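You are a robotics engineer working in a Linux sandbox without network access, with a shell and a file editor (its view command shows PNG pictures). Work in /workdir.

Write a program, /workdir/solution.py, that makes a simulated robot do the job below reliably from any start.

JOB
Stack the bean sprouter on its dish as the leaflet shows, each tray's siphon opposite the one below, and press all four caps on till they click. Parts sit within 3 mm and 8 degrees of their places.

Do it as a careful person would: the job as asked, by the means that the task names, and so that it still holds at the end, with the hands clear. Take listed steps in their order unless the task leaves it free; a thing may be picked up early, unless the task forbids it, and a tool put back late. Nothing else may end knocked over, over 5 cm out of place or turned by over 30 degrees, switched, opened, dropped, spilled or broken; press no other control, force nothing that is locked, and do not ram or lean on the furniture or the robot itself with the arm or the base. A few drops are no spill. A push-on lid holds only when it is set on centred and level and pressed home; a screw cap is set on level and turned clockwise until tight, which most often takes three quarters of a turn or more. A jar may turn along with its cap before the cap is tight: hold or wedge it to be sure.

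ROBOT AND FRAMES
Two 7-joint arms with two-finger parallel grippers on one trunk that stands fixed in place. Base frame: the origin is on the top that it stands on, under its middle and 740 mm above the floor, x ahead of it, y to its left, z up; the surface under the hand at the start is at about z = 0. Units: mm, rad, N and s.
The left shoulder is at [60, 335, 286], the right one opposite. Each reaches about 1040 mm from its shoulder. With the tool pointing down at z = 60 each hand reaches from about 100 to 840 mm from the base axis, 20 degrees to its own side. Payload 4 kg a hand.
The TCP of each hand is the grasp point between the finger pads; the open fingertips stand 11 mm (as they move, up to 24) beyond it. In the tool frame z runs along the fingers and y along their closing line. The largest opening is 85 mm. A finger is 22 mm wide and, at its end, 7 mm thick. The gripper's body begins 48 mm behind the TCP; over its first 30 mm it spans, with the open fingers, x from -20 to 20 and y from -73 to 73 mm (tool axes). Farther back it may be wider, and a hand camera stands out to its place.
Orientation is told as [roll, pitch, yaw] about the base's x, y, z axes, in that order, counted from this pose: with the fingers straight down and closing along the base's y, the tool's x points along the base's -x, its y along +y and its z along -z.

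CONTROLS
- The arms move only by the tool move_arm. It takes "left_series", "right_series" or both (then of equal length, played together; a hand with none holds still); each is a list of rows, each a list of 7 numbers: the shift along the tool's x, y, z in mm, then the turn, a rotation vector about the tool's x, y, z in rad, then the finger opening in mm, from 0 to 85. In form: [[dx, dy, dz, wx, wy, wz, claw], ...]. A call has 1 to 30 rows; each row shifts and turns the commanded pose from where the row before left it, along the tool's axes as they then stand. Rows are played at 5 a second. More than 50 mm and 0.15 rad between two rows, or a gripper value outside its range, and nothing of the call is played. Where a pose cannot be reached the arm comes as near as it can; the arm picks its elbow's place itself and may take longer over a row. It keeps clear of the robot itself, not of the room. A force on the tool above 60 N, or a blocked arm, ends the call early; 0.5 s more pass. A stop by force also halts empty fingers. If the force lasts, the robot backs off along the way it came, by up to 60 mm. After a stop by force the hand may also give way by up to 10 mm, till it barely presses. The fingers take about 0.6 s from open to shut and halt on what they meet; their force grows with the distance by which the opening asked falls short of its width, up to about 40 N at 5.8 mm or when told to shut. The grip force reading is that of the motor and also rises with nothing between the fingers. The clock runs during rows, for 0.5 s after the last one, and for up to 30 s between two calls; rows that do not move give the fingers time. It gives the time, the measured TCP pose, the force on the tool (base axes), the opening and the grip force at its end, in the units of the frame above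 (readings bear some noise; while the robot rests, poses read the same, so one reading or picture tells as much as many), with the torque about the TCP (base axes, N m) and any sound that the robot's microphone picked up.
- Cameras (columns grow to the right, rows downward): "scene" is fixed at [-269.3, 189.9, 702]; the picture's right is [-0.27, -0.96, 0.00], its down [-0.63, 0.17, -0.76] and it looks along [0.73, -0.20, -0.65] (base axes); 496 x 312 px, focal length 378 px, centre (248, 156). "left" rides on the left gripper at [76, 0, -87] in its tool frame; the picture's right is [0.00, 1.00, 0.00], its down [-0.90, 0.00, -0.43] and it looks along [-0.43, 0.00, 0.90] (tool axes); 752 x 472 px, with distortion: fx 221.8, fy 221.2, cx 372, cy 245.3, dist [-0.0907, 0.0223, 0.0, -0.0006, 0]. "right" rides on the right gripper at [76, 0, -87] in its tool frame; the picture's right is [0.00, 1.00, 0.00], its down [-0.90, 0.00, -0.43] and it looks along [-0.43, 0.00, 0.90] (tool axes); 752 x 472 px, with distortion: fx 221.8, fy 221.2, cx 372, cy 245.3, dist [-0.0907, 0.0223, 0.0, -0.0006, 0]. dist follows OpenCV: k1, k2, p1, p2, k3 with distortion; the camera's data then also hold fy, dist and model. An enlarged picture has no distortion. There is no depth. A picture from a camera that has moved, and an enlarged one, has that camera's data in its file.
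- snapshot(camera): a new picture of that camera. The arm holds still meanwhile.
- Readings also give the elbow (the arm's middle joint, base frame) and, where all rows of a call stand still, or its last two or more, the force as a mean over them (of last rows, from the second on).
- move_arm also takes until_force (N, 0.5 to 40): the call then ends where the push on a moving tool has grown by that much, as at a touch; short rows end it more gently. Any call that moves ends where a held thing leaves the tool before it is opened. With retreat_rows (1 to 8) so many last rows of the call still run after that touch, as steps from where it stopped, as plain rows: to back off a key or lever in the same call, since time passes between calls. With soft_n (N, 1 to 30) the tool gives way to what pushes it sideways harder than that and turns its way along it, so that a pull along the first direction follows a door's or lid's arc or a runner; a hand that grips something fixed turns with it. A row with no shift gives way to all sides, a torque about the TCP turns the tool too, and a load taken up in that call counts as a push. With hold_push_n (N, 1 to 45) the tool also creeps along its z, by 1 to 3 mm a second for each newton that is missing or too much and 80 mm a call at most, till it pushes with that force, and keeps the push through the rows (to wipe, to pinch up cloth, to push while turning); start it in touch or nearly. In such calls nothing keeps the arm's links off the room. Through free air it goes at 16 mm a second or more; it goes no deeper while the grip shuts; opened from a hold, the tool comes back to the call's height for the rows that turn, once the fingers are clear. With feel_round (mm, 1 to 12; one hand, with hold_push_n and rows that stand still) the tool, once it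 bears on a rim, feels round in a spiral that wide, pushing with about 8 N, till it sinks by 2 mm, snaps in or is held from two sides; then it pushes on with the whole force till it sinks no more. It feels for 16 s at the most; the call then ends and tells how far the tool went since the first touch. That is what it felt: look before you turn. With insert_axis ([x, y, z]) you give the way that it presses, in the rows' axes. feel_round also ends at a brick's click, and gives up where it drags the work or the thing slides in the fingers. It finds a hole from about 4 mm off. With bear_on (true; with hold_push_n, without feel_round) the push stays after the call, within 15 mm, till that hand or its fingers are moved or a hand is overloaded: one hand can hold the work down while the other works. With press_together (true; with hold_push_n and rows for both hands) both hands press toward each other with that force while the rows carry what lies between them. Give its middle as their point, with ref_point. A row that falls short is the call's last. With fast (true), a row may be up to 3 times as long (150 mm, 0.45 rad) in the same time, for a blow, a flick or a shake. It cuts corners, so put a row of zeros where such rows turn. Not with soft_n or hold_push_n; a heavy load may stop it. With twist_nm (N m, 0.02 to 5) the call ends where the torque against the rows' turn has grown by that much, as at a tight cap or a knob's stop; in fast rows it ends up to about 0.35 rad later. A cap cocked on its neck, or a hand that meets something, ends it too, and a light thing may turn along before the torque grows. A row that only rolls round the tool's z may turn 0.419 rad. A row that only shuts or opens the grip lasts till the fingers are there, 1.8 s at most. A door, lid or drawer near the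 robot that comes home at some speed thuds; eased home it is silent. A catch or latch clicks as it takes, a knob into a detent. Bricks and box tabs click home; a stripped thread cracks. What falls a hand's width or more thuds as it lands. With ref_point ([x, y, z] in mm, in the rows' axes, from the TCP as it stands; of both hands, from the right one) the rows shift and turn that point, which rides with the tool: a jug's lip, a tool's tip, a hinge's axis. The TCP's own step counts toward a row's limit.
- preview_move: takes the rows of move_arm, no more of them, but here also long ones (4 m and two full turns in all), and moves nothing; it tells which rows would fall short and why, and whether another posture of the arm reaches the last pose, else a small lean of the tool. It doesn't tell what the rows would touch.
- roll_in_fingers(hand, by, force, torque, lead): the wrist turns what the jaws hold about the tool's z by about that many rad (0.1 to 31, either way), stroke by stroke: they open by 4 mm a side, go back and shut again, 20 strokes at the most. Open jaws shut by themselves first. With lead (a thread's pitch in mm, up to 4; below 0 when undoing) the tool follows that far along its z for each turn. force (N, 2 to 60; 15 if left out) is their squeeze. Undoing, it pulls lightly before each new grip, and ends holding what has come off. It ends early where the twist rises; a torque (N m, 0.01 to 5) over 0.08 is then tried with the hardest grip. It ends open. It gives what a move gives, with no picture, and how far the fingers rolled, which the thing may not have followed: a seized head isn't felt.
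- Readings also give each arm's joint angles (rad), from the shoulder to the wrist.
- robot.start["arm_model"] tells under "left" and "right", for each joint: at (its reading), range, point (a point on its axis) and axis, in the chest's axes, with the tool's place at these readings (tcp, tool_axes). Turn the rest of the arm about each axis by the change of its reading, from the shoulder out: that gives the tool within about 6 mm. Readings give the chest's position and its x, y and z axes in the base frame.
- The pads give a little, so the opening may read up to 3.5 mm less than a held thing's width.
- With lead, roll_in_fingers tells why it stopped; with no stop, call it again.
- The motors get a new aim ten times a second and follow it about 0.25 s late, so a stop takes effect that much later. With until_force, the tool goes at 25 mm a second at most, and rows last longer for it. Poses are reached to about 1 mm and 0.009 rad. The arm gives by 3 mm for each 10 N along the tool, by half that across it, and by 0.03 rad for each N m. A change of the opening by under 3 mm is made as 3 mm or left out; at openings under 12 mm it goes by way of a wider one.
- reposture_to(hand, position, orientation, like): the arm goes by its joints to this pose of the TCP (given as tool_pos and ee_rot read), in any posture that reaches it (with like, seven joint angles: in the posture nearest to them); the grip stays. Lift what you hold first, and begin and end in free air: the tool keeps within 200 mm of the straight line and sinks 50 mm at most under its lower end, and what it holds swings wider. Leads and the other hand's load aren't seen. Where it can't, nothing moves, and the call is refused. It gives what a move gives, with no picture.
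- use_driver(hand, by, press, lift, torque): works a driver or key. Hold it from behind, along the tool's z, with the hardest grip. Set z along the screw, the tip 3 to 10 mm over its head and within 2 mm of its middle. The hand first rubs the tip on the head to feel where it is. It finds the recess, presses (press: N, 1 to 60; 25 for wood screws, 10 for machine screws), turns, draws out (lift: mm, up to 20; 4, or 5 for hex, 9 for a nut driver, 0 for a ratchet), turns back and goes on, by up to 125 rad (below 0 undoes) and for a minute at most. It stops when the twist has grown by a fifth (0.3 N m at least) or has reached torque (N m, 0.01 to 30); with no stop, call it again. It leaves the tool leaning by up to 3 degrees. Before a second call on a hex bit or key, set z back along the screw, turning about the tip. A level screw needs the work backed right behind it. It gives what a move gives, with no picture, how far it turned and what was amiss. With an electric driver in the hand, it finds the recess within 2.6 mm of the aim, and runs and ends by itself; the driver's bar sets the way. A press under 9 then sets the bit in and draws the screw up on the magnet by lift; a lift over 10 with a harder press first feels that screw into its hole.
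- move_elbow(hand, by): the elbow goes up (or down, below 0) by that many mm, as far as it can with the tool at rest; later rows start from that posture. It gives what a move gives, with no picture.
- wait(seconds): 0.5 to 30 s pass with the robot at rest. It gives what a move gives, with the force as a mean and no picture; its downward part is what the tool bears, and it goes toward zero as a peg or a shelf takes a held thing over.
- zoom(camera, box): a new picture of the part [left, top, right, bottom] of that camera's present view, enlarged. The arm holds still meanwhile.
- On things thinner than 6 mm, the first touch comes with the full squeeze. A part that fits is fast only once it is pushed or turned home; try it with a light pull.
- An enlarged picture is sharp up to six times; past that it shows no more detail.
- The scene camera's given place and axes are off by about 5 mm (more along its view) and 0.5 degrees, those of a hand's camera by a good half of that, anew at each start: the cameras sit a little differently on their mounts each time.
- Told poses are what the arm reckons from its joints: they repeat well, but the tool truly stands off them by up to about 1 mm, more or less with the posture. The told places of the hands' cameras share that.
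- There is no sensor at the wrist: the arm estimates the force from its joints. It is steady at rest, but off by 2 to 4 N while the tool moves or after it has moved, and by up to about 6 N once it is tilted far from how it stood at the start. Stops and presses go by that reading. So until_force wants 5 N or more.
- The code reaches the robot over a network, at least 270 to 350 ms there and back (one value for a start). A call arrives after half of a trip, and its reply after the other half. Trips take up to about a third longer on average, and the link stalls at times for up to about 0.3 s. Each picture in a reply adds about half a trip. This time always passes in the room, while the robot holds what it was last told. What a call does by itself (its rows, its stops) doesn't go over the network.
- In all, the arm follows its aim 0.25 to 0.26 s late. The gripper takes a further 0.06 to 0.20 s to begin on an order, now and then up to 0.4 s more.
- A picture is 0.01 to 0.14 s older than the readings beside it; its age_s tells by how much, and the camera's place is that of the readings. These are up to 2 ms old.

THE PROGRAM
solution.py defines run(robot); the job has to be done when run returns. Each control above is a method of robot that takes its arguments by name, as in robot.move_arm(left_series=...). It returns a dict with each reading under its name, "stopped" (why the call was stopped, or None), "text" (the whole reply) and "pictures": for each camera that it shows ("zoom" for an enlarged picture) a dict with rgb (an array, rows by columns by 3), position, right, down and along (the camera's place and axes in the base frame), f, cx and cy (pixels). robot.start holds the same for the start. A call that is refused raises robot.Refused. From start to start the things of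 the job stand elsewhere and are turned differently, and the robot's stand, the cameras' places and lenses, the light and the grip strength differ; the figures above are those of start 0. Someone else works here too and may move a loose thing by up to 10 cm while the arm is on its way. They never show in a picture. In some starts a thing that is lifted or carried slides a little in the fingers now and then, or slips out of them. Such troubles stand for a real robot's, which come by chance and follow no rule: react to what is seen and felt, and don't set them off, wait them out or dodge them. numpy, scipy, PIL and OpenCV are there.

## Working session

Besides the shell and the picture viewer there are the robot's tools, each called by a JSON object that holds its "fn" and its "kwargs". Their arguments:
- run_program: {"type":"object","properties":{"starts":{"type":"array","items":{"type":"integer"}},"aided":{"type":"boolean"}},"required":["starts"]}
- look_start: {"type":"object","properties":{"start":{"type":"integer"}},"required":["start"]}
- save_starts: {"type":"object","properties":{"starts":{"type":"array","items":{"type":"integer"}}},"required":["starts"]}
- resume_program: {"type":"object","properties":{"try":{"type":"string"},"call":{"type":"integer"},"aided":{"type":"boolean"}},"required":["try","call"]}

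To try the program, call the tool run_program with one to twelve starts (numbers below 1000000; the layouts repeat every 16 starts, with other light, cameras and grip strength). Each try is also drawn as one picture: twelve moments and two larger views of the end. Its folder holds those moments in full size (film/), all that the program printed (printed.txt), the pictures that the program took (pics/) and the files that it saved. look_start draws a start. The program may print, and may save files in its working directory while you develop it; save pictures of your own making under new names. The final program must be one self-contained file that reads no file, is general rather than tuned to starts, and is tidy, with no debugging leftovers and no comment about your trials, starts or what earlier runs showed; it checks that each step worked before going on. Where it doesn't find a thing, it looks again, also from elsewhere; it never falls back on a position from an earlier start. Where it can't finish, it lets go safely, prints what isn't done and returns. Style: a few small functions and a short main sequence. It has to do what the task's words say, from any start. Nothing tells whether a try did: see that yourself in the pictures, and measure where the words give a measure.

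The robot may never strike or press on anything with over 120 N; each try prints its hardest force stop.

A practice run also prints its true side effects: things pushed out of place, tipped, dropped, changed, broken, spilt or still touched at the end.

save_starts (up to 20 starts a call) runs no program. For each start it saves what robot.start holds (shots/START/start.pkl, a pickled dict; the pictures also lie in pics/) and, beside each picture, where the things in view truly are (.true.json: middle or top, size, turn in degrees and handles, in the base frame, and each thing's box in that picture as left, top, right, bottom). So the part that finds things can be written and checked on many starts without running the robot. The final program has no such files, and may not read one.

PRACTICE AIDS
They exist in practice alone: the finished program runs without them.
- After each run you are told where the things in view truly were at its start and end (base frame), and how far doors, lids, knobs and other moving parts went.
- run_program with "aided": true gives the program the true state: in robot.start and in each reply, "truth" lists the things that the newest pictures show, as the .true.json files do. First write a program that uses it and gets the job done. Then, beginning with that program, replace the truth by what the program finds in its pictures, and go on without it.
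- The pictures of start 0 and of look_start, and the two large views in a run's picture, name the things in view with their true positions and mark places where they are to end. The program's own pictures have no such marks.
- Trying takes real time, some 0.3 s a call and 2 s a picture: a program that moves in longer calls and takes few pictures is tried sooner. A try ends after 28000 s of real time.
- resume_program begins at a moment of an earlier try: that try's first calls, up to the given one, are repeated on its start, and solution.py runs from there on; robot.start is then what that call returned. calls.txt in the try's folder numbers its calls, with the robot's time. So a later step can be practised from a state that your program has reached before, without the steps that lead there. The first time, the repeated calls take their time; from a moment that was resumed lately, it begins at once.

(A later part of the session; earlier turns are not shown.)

```bash
cd /workdir; cat src/b_vision.py
```

```text
# ---------------------------------------------------------------- seeing

class View:
    """A picture with its camera; `mount` corrects the camera's told place and axes."""

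    def __init__(self, picture, mount=np.zeros(6)):
        self.picture = picture
        told = np.array([picture["right"], picture["down"], picture["along"]], float)
        self.origin = picture["position"] + mount[:3] @ told
        self.axes = turn(mount[3:] / 100) @ told
        self.focal = np.array([picture["f"], picture.get("fy", picture["f"])])
        self.centre = np.array([picture["cx"], picture["cy"]])
        self.dist = picture.get("dist", np.zeros(5))
        self.size = np.array(picture["rgb"].shape[1::-1])
        self.brightness = picture["rgb"].max(2).astype(np.float32)

    def distort(self, xy):
        k1, k2, p1, p2, k3 = self.dist
        r2 = (xy ** 2).sum(-1, keepdims=True)
        return xy * (1 + r2 * (k1 + r2 * (k2 + r2 * k3)) + 2 * (xy @ [p2, p1])[..., None]) + r2 * [p2, p1]

    def project(self, points):
        local = (points - self.origin) @ self.axes.T
        xy = np.clip(local[..., :2] / np.maximum(local[..., 2:], 1e-3), -4, 4)
        return self.distort(xy) * self.focal + self.centre

    def rays(self, pixels):
        seen = xy = (pixels - self.centre) / self.focal
        for _ in range(12 if np.any(self.dist) else 0):
            xy = xy + 0.7 * (seen - self.distort(xy))
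        return xy @ self.axes[:2] + self.axes[2]

    def sample(self, image, points):
        """The image's values at a 2-d array of points; nan outside of the picture."""
        pixels = self.project(points).astype(np.float32)
        return cv2.remap(image, pixels[..., 0], pixels[..., 1], cv2.INTER_LINEAR, borderValue=np.nan)

    def amount(self, colour):
        """How much of that colour each pixel holds, from 0 to 255."""
        r, g, b = cv2.split(self.picture["rgb"].astype(np.float32))
        return np.maximum(0, {"red": r - np.maximum(g, b), "green": g - np.maximum(r, b),
                              "blue": np.minimum(b - r, 2 * (b - g)), "yellow": np.minimum(r, g) - b,
                              "white": np.minimum(np.minimum(r, g), b)}[colour])

    def purity(self, colour):
        """The same from 0 to 1, and for a true colour whatever the light."""
        return self.amount(colour) / (255 if colour == "white" else self.brightness + 15)


def meet(origin, rays, point, normal=UP):
    """Where the rays meet the plane through `point`."""
    return origin + rays * (((point - origin) @ normal) / (rays @ normal))[:, None]


def outlines(view, colour):
    """The rays round each patch of that colour, at several thresholds."""
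    purity = view.purity(colour)
    levels = {"white": np.arange(0.34, 0.97, 0.04), "red": (0.3, 0.4, 0.5)}.get(colour, (0.14, 0.22, 0.3))
    for level in levels:
        contours, tree = cv2.findContours((purity > level).astype(np.uint8), cv2.RETR_CCOMP,
                                          cv2.CHAIN_APPROX_NONE)
        for index, contour in enumerate(contours):
            if tree[0, index, 3] < 0 and len(contour) >= (60 if colour == "white" else 8):
                rays = view.rays(cv2.convexHull(contour)[:, 0].astype(float))
                if rays[:, 2].max() < -0.3:
                    yield rays


def overhang(view, rays, part, middle, axis):
    """How far an outline stands out, all round, beyond that of the part with this middle and axis."""
    half = axis * (part.high - part.low) / 2
    ring = middle - view.origin + part.radius * AROUND @ lean_to(axis).T
    seen, due = (meet(view.origin, each, middle) @ AROUND.T for each in (rays, np.r_[ring - half, ring + half]))
    return seen.max(0) - due.max(0)


def match(view, rays, part, level, axis):
    """How badly an outline fits the part if it rests at that level with that axis; and its base."""
    middle = UP * (level + ((part.low + part.high) / 2 if axis[2] else part.radius))
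    middle = middle + (meet(view.origin, rays, middle) @ AROUND.T).max(0) @ AROUND * 2 / len(AROUND)
    excess, design = overhang(view, rays, part, middle, axis), AROUND + UP
    x, y, swell = circle = excess @ design / (design ** 2).sum(0)
    pixel = norm(middle - view.origin) / view.focal[0]
    error = np.hypot(np.std(design @ circle - excess) * 2, swell + 0.4 * pixel)
    return error / (1.3 + 0.5 * pixel + 0.025 * part.radius), np.array([middle[0] + x, middle[1] + y, level])


def spot(view, part, level=0.0):
    """(misfit, base) of all that has the part's outline, if it rests at that level."""
    found = []
    for rays in outlines(view, part.colour):
        found.append(match(view, rays, part, level, UP))
        for axis in AROUND[:12] if part in CAPS and 0.8 < found[-1][0] < 3 else []:
            misfit, base = match(view, rays, part, level, axis)
            found.append((misfit + 0.4, base))
    found = sorted((entry for entry in found if entry[0] < 1.5), key=first)
    return [entry for index, entry in enumerate(found)
            if all(apart(entry[1], other) > part.radius for _, other in found[:index])]


def spot_askew(views, part):
    """(weight, foot, axis) of a tray or lid that may lie on other things, fitted to all views at once."""
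    seen = [[(view, rays) for rays in outlines(view, part.colour)] for view in views]
    seen, stem = [each for each in seen if each], (part.low + part.high) / 2

    def axis(x):
        return turn([x[3] / 100, x[4] / 100, 0]) @ UP

    def errors(x, view, rays):
        return overhang(view, rays, part, x[:3], axis(x)) + 0.4 * norm(x[:3] - view.origin) / view.focal[0]

    for each in seen:
        _, base = min((match(*outline, part, level, UP) for outline in each for level in (20, 80, 140)), key=first)
        x = np.r_[base + UP * stem, 0, 0]
        for limit in (14, 10, 5, 2.5, 1.5):
            nearest = [min(((norm(errors(x, *outline)) / 12, outline) for outline in each), key=first)
                       for each in seen]
            chosen = [(misfit, outline) for misfit, outline in nearest if misfit < limit]
            if not chosen:
                break
            x = least_squares(lambda x: np.concatenate([errors(x, *outline) for _, outline in chosen]), x,
                              loss="cauchy", f_scale=limit, max_nfev=20).x
        if len(chosen) > 1 and axis(x)[2] > 0.7:
            yield sum(1.5 - misfit for misfit, _ in chosen), x[:3] - axis(x) * stem, axis(x)


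def trace(view, image, part, foot, axis, reach):
    """Pixels of the part's true edge near its expected outline, and their heights on the part."""
    outward = heading(np.linspace(0, 2 * np.pi, 120, endpoint=False)) @ lean_to(axis).T
    facing = outward @ (view.origin - foot) > part.radius
    heights = np.where(facing, part.low, part.high)
    radii = part.radius + np.linspace(-reach, reach, 61)
    points = (foot + heights[:, None] * axis)[:, None] + outward[:, None] * radii[None, :, None]
    fall = np.nan_to_num(-gaussian_filter1d(view.sample(image, points), 10.5 / reach, order=1) * 30 / reach)
    rows, peak = np.arange(120), fall[:, 1:-1].argmax(1) + 1
    before, best, after = (fall[rows, peak + k] for k in (-1, 0, 1))
    offset = np.clip((before - after) / (2 * (before - 2 * best + after) - 1e-9), -1, 1) * reach / 30
    sharp = (best > max(4, 0.25 * np.percentile(best, 75))) & (best >= np.maximum(before, after))
    return view.project(points[rows, peak] + outward * offset[:, None])[sharp], heights[sharp]


def edge_errors(view, part, foot, axis, pixels, heights):
    """How far the traced edge lies outside of the part's outline."""
    rays = view.rays(pixels)
    centres = foot + heights[:, None] * axis
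    return norm(meet(view.origin, rays, centres, axis) - centres, axis=1) - part.radius


def fit(view, part, foot, axis=UP, rise=0.01, lean=0.0001, reach=7.0):
    """The part's foot and axis from its edge, and the share of the outline that bears them out.

    `rise` and `lean` tell by about how much its height and its axis may differ from those given.
    """
    image, frame = view.amount(part.colour), lean_to(axis)

    def pose(x):
        tilted = frame @ turn([x[3] / 100, x[4] / 100, 0]) @ UP
        return foot + frame @ x[:3] + (axis - tilted) * part.high, tilted

    weights = 0.2 / np.array([20, 20, rise, lean * 100, lean * 100])
    x, errors = np.zeros(5), np.zeros(0)
    for span in (reach, reach / 2, 2.0, 1.5):
        edge = trace(view, image, part, *pose(x), span)
        if len(edge[0]) < 20:
            return foot, axis, 0.0

        def residuals(x):
            errors = edge_errors(view, part, *pose(x), *edge)
            scale = span / 7
            return np.r_[scale * np.sign(errors) * np.sqrt(np.log1p((errors / scale) ** 2)), weights * x]

        x = least_squares(residuals, x).x
        errors = edge_errors(view, part, *pose(x), *edge)
    return *pose(x), (np.abs(errors) < 0.5).sum() / 120


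def fit_mount(pictures, part, foot):
    """The camera's mount and the part's foot from several pictures of its rim, and the error left."""
    edges = []
    for picture in pictures:
        view = View(picture)
        seen = fit(view, part, foot, rise=4.0, lean=0.02, reach=12.0)[:2]
        pixels, heights = trace(view, view.amount(part.colour), part, *seen, 1.5)
        edges.append((pixels[heights == part.high], heights[heights == part.high]))
    if len(edges) < 4 or min(len(heights) for _, heights in edges) < 25:
        return np.zeros(6), foot, np.inf

    def errors(x):
        return [edge_errors(View(picture, x[:6]), part, foot + [*x[6:], 0], UP, *edge)
                for picture, edge in zip(pictures, edges)]

    x = least_squares(lambda x: np.concatenate([*errors(x), 0.05 * x[:6]]), np.zeros(8),
                      loss="soft_l1", f_scale=0.2).x
    return x[:6], foot + [*x[6:], 0], max(np.median(np.abs(each)) for each in errors(x))


def find_siphon(view, tray, foot, axis):
    """The head of the tray's siphon, a bright disc amid a floor without beans; None if not seen."""
    image = np.log(view.amount(tray.colour) + 10)
    frame = lean_to(axis)
    ring = heading(np.linspace(0, 2 * np.pi, 48, endpoint=False)) @ frame.T

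    def scores(places):
        centres = foot + (places + SIPHON_TOP * UP) @ frame.T
        inside, outside, floor = (view.sample(image, centres[:, None] + r * ring) for r in (3.4, 4.5, 11.0))
        disc = np.sqrt(np.clip(inside - outside, 0, 0.5)).mean(1) * (inside.min(1) > np.log(16))
        return np.nan_to_num(disc), np.nan_to_num(np.abs(np.diff(floor)).mean(1), nan=1.0)

    places = SIPHON_OUT * heading(np.radians(np.arange(0, 360, 0.5)))
    disc, beans = scores(places)
    best = np.argmax(disc - 3 * beans)
    if disc[best] - 3 * beans[best] < 0.17:
        return None
    near = places[best] + np.mgrid[-1.5:1.6:0.1, -1.5:1.6:0.1, :1].reshape(3, -1).T
    weights = np.exp(60 * scores(near)[0].astype(float))
    return foot + frame @ (weights @ near / weights.sum() + SIPHON_TOP * UP)


def find_cap(view, cap, base, expected):
    """The pose of a cap that stands, lies or is upside down near `base`; None if it is not seen.

    The dark hole tells its open end. Where the view leaves doubt, its axis is taken as `expected`.
    """
    axis, (found, _, share) = UP, fit(view, cap, base)
    if share < 0.7 or abs(expected[2]) < 0.7:
        ways = [(*match(view, rays, cap, base[2], axis), axis) for rays in outlines(view, cap.colour)
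                for axis in [UP, *heading(np.radians(np.arange(0, 180, 3)))]]
        misfit, found, axis = min((way for way in ways if apart(way[1], base) < 25),
                                  key=lambda way: way[0] - 0.3 * abs(way[2] @ expected), default=(np.inf, base, UP))
        if misfit > 4:
            return None
    middle = found + UP * (cap.top / 2 if axis[2] else cap.radius)
    facing = axis @ (view.origin - middle) / norm(view.origin - middle)
    axis = axis * np.sign(facing)
    rings = np.multiply.outer([0.1, 0.25, 0.4, 0.75], cap.radius * AROUND @ lean_to(axis).T)
    *hole, face = view.sample(view.brightness, middle + axis * cap.top / 2 + rings)
    if np.percentile(hole, 15) < 0.75 * np.median(face) if abs(facing) > 0.35 else axis @ expected < 0:
        axis = -axis
    return frame(middle - axis * cap.top / 2, pitched(bearing(axis), np.arccos(axis[2])))


def find_leaflet(views):
    """The middle of the leaflet's front edge, the way it leans back, and how well it matched."""
    cell = 10.0
    grid = np.stack(np.meshgrid(np.arange(-100, 1200, cell), np.arange(-750, 750, cell), [0.0],
                                indexing="ij"), -1)[:, :, 0]
    layers = []
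    for colour, spots in LEAFLET_SPOTS.items():
        dull, full = (0.45, 0.75) if colour == "white" else (0.08, 0.25)
        images = [np.where(view.brightness < 60, np.nan,
                           np.clip((view.purity(colour) - dull) / (full - dull), 0, 1)).astype(np.float32)
                  for view in views]
        for across, height in spots:
            seen = np.array([view.sample(image, grid + UP * height) for view, image in zip(views, images)])
            layer = np.nansum(seen, 0) / (np.isfinite(seen).sum(0) + 0.5)
            layers.append((across, height, np.pad(layer * (0.4 if colour == "white" else 1), 30)))
    best = (0.0, None, None)
    for angle in np.radians(np.arange(0, 360, 2.0)):
        score = np.zeros(grid.shape[:2])
        for across, height, layer in layers:
            place = heading(angle) * height * LEAFLET_LEAN + heading(angle - np.pi / 2) * across
            i, j = np.round(place[:2] / cell).astype(int) + 30
            score += layer[i:i + score.shape[0], j:j + score.shape[1]]
        if score.max() > best[0]:
            best = score.max(), grid[np.unravel_index(score.argmax(), score.shape)], angle
    return best[1], best[2], best[0] / len(layers)
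```

```bash
cd /workdir; cat mock.py t26.py harness.py; cat probe4.py; cat lg.py; ls runs | tail -30
```

```text
import sys,time,pickle,glob,numpy as np
from core import *
import core
from tools_truth import start
np.set_printoptions(precision=2,suppress=True,linewidth=200)
class Mock:
    class Refused(Exception): pass
    def __init__(s,i):
        s.start=start(i%16);s.r={k:v for k,v in s.start.items() if k!='pictures'};s.n=0;s.room=None;s.t=0;s.width=0
    def setp(s,h,T):
        s.r=dict(s.r);s.r[h+'_tool_pos']=T[:3,3].tolist();s.r[h+'_ee_rot']=Rotation.from_matrix(T[:3,:3]@tool_axes(np.pi).T).as_euler('xyz').tolist();s.n+=1;s.r['heard']=None
    def arm(s,h): return s.room.arms[h=='right']
    def move_arm(s,**k):
        h='left' if 'left_series' in k else 'right';a=s.arm(h);T=a.aim
        for r in k[h+'_series']: T=T@frame(r[:3],turn(r[3:6]))
        s.setp(h,T);g=r[6];s.r[h+'_finger_gap']=max(g,s.width);s.r['heard']='snap';s.t+=.8+.2*len(k[h+'_series'])
        if not a.reaches(T) and s.room.stack: print('   slide out of reach',h,T[:3,3],a.posture(T))
        return s.r
    def reposture_to(s,hand,position,orientation,like):
        a=s.arm(hand);q=a.posture(a.pose)
        T=frame(position,Rotation.from_euler('xyz',orientation).as_matrix()@tool_axes(np.pi));s.setp(hand,T);s.t+=1.5+2.8*np.abs(a.posture(T)-q).max()
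        if s.room.stack:
            c=[clearance(a,p,max(a.gap,s.width),in_air=True) for p in np.linspace(q,a.posture(T),15)]
            if min(c)<4: print(f'<{hand[0]} {a.load.part.name[:3] if a.load else "-"} {c[0]:.0f},{min(c):.0f},{c[-1]:.0f}@{position[0]:.0f},{position[1]:.0f},{position[2]:.0f}>',end=' ')
        if V: print('    swing',hand,np.round(position),a.posture(T))
        return s.r
def layout(i):
    f=glob.glob(f'runs/01[01]_start{16+i%16}/snaps.pkl')[0];S,T=pickle.load(open(f,'rb'));return [View(s['pic']) for s in S],T
V='-v' in sys.argv;TOPPLE='-t' in sys.argv
SD,LOW=core.set_down,core.lower
def go(i,jitter=0):
    m=Mock(i);room=m.room=Room(m);views,T=layout(i)
    for a in room.arms: a.swing(frame([400,270*a.side,400],tool_axes(0.)))
    room.place_leaflet(views);ok=room.take_stock(views);rng=np.random.default_rng(i)
    print('layout',i,len(room.loose),room.stack[0].foot[:2].round(),end=' ')
    if jitter:
        for it in room.loose+room.stack:
            for _ in range(20):
                p=it.pose.copy();p[:2,3]+=rng.uniform(-jitter,jitter,2)
                if room.clearance(part_balls(it.part,p),[it])>8: it.pose=p;break
    if TOPPLE:
        for it in room.loose:
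            if it.part in CAPS: it.pose=frame(it.foot+UP*it.part.radius,pitched(rng.uniform(0,6.28),np.pi/2)) if rng.random()<.7 else frame(it.foot+UP*it.part.top,pitched(0,np.pi))
    def measure(arm,item,*a,**k):
        m.width=item.part.width or 0
        if arm.load: m.width=arm.load.part.width
        if item.part in TRAYS and item.siphon is None: item.siphon=45.0;item.pose=frame(item.foot,turn(UP*rng.uniform(0,6.28)))
        if item.part not in CAPS and item.foot[2]>10 and item not in room.stack: item.pose[2,3]=room.seat(item.part)[2]
    core.measure=core.measure_cap=measure;core.measure_hold=lambda arm:None;core.lower=lambda a,p:LOW(a,raised(p,4))+4
    class Z: picture=None
    for a in room.arms: a.snapshot=lambda:None;a.zoom=lambda it:Z
    room.notice=lambda *a:None
    def survey(*a): raise KeyError
    core.survey=survey
    core.fit_mount=lambda p,*a:((len(p)<5 and print('G%d'%len(p),end=' ')) or np.zeros(6),a[1],0)
    def set_down(arm):
        it=arm.load;f=it.foot.copy();t=np.degrees(np.arccos(-arm.pose[2,2]));z=it.axis[2];SD(arm);V and print(f'[{it.part.name[:2]} {arm.name[0]} {t:.0f} {f[0]:.0f},{f[1]:.0f}'+(f' {z:.0f}>{it.axis[2]:.0f}]' if z<.9 else ']'),end=' ')
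    core.set_down=set_down;t0=time.time()
    try:
        for part in LEAFLET_ORDER: add(room,part)
        for arm in room.arms: travel(arm,arm.rest)
    except (Trouble,KeyError) as t: print('FAIL',t,[(it.foot.round(),it.axis) for it in room.loose if it.part is room.todo[0]])
    print('sim %.0f cpu %.0f'%(m.t,time.time()-t0),flush=True)
if __name__=='__main__':
    for i in [int(x) for x in sys.argv[1:] if x.isdigit()] or range(16): go(i,60 if i>=16 else 0)
from mock import *
import core
def scene(i,stackn=3):
    m=Mock(i);room=m.room=Room(m);views,T=layout(i)
    for a in room.arms: a.swing(a.rest)
    room.place_leaflet(views);room.take_stock(views)
    for p in TRAYS[:stackn]:
        it=next(x for x in room.loose if x.part is p);room.loose.remove(it);it.pose=frame(room.seat(p),turn(UP*-.5));it.siphon=45.;room.stack.append(it)
    room.loose=[x for x in room.loose if x.part is not SIPHON_CAP]
    return room
if __name__=='__main__':
  for i,xy in ((8,(307.5,-108.4)),(11,(446.5,297))):
    room=scene(i);item=Item(SIPHON_CAP,np.array([*xy,0.]));item.pose=frame([*xy,21.],pitched(0,np.pi));room.loose.append(item)
    spots,ways=handy_spots(room,item),grasps(room,item,TILTS);print(len(spots),len(ways))
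    seen=set()
    for r,arm,pose in ways:
        hold=inv(pose)@item.pose;held=np.degrees(np.arctan2(hold[0,2],-hold[2,2]))
        if (arm.name,round(held)) in seen: continue
        seen.add((arm.name,round(held)))
        print(arm.name,'held %.0f'%held,'rating %.1f'%r,[int(np.degrees(l)+.5) for l in np.radians([0,20,-20,90,105,120,-90,-105,-120,179]) if setting_down(arm,item,hold,spots,[l]) is not None])
import functools, pickle, traceback
np.set_printoptions(precision=2, suppress=True, linewidth=250)
_L = open('log.txt', 'w')
_print = print
def log(*a): _print(*a, file=_L, flush=True)
def print(*a): log('!!', *a); _print(f'[{_S.n}]', *a)
class _S: n = 0; known = []; pics = []
class Spy:
    def __init__(s, robot): s.robot = robot; s.start = robot.start; s.Refused = robot.Refused; s.truth(robot.start)
    def truth(s, r):
        out = []
        for t in r.get('truth') or []:
            e = (t['name'], tuple(t['centre']), t['yaw'] if 'tray' in t['name'] else 0, t['tilt'])
            if e not in _S.known:
                out.append('%s %s y%d t%d' % (e[0].split()[-1], [int(x) for x in e[1]], e[2], e[3])); _S.known.append(e)
        return ' | '.join(out)
    def __getattr__(s, name):
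        def f(**k):
            _S.n += 1
            try: r = getattr(s.robot, name)(**k)
            except s.Refused as e:
                log(_S.n, name, 'REFUSED', e, k); raise
            h = k.get('hand') or k.get('camera') or ('left' if 'left_series' in k else 'right')
            if name in ('snapshot', 'zoom'): log(' ', _S.n, name, h, k.get('box', ''), s.truth(r))
            else:
                ex = {a: b for a, b in k.items() if a in ('until_force', 'hold_push_n', 'feel_round', 'soft_n')}
                log(' ', _S.n, 't%.0f' % r['t'], name[:4], h[0], r[h + '_tool_pos'], np.array(r[h + '_ee_rot']), 'j35', np.array(r[h + '_joint angles'])[[2, 4]], 'F', r[h + '_contact_force'], 'g', r[h + '_finger_gap'], r[h + '_finger_force'], ex or '', r['stopped'] or '', r.get('heard', ''), s.truth(r))
            return r
        return f
def _wrap(name, show):
    g = globals()[name]
    @functools.wraps(g)
    def f(*a, **k):
        r = g(*a, **k); log('   ', name, show(a, k, r)); return r
    globals()[name] = f
def _keep(a, k, r):
    p = {x: y for x, y in a[0].picture.items() if x != 'rgb'}
    _S.pics.append(dict(n=_S.n, pic=p, origin=a[0].origin, axes=a[0].axes, part=a[1].name, args=a[2:], kw=k, out=r))
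    return '%s from %s to %s axis %s share %.2f' % (a[1].name, a[2], r[0], np.degrees(r[1][:2]), r[2])
_wrap('fit', _keep)
_wrap('fit_mount', lambda a, k, r: (len(a[0]), r))
_wrap('find_siphon', lambda a, k, r: None if r is None else (r, np.degrees(bearing(r - a[2])).round(1), apart(r, a[2]).round(2)))
for _n in ('approach', 'take', 'set_down', 'line_up', 'stack_on', 'press_on', 'survey', 'gauge', 'free_hands', 'lower'):
    def _m(n):
        g = globals()[n]
        def f(*a, **k):
            log('>', n, *[x.part.name + str(x.foot) if isinstance(x, Item) else x.name if isinstance(x, Arm) else x[:3, 3] if isinstance(x, np.ndarray) else '' for x in a])
            r = g(*a, **k)
            if n == 'survey': log('  stock', [(i.part.name, i.foot.round().astype(int).tolist()) for i in a[0].stack + a[0].loose])
            if n == 'lower': log('  short by %.1f' % r)
            return r
        globals()[n] = f
    _m(_n)
_wrap('find_cap', lambda a, k, r: None if r is None else (r[:3, 3], r[:3, 2]))
_run = run
def run(robot):
    try: _run(Spy(robot))
    except Exception: log(traceback.format_exc()); raise
    finally: pickle.dump(_S.pics, open('fits.pkl', 'wb'))
_line_up = line_up
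_drops = []
def line_up(arm):
    room, item = arm.room, arm.load
    step = len(LEAFLET_ORDER) - len(room.todo)
    rng = np.random.default_rng(int(room.stack[0].foot[0] / 10) + step)
    if item.part in CAPS and step not in _drops:
        _drops.append(step)
        kind = {1: 'tray', 3: 'table', 5: 'stack', 7: 'table'}[step]
        if kind == 'table':
            spots = [s for s in handy_spots(room, item) if room.clearance(part_balls(item.part, frame(s)), [item]) > 50]
            poses = [frame(s + UP * 110, tool_axes(bearing(s - arm.shoulder), 0.7)) for s in spots]
        else:
            hosts = [room.stack[-1]] if kind == 'stack' else [i for i in room.loose if i.part in TRAYS]
            poses = [frame(h.foot + UP * 105 + heading(rng.uniform(0, 6.3)) * rng.uniform(10, 50), tool_axes(bearing(h.foot - arm.shoulder), 0.2)) for h in hosts]
        poses = [p for p in poses if rate(arm, [p], 40) > -np.inf]
        if poses:
            travel(arm, poses[0]); print('DROP', kind, item.part.name, poses[0][:3, 3].round())
            arm.grip(item.part.width + 15)
    return _line_up(arm)
"""lg.py run from to : compact log between call numbers"""
import sys,re
f=sys.argv[1];f=f if f.endswith('.txt') else f'runs/{f}/log.txt'
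rs=list(zip(map(int,sys.argv[2::2]),map(int,sys.argv[3::2])));n=0
for l in open(f):
    m=re.match(r'\s+(\d+) ',l)
    if m: n=int(m.group(1))
    if not any(a<=n<=b for a,b in rs): continue
    if re.search(r'(snapshot (left|right)|zoom (left|right) \[[^]]*\]) *$',l): continue
    l=re.sub(r'j35 \[[^]]*\] ','',l);l=re.sub(r'stopped in row (\d+) \(\w+ hand\): the force on the tool changed.*?as the tool got',r'STOP\1',l)
    l=l.replace("{'until_force': 8.0}",'U').replace("; the commanded pose is now the measured one",'').replace('np.float64','').replace('array','')
    l=re.sub(r'stopped in row (\d+) \(\w+ hand\)',r'row\1',l);l=re.sub(r' +',' ',l).replace(', ',' ')
    print(l.rstrip()[:260])
025_start8
025_start9
026_start32
026_start33
026_start34
026_start35
026_start36
026_start37
026_start38
026_start39
027_start12
027_start13
027_start2
027_start4
027_start6
027_start9
028_start12
028_start13
028_start14
028_start4
028_start8
028_start9
029_start40
029_start41
029_start42
029_start43
029_start44
029_start45
029_start46
029_start47
```

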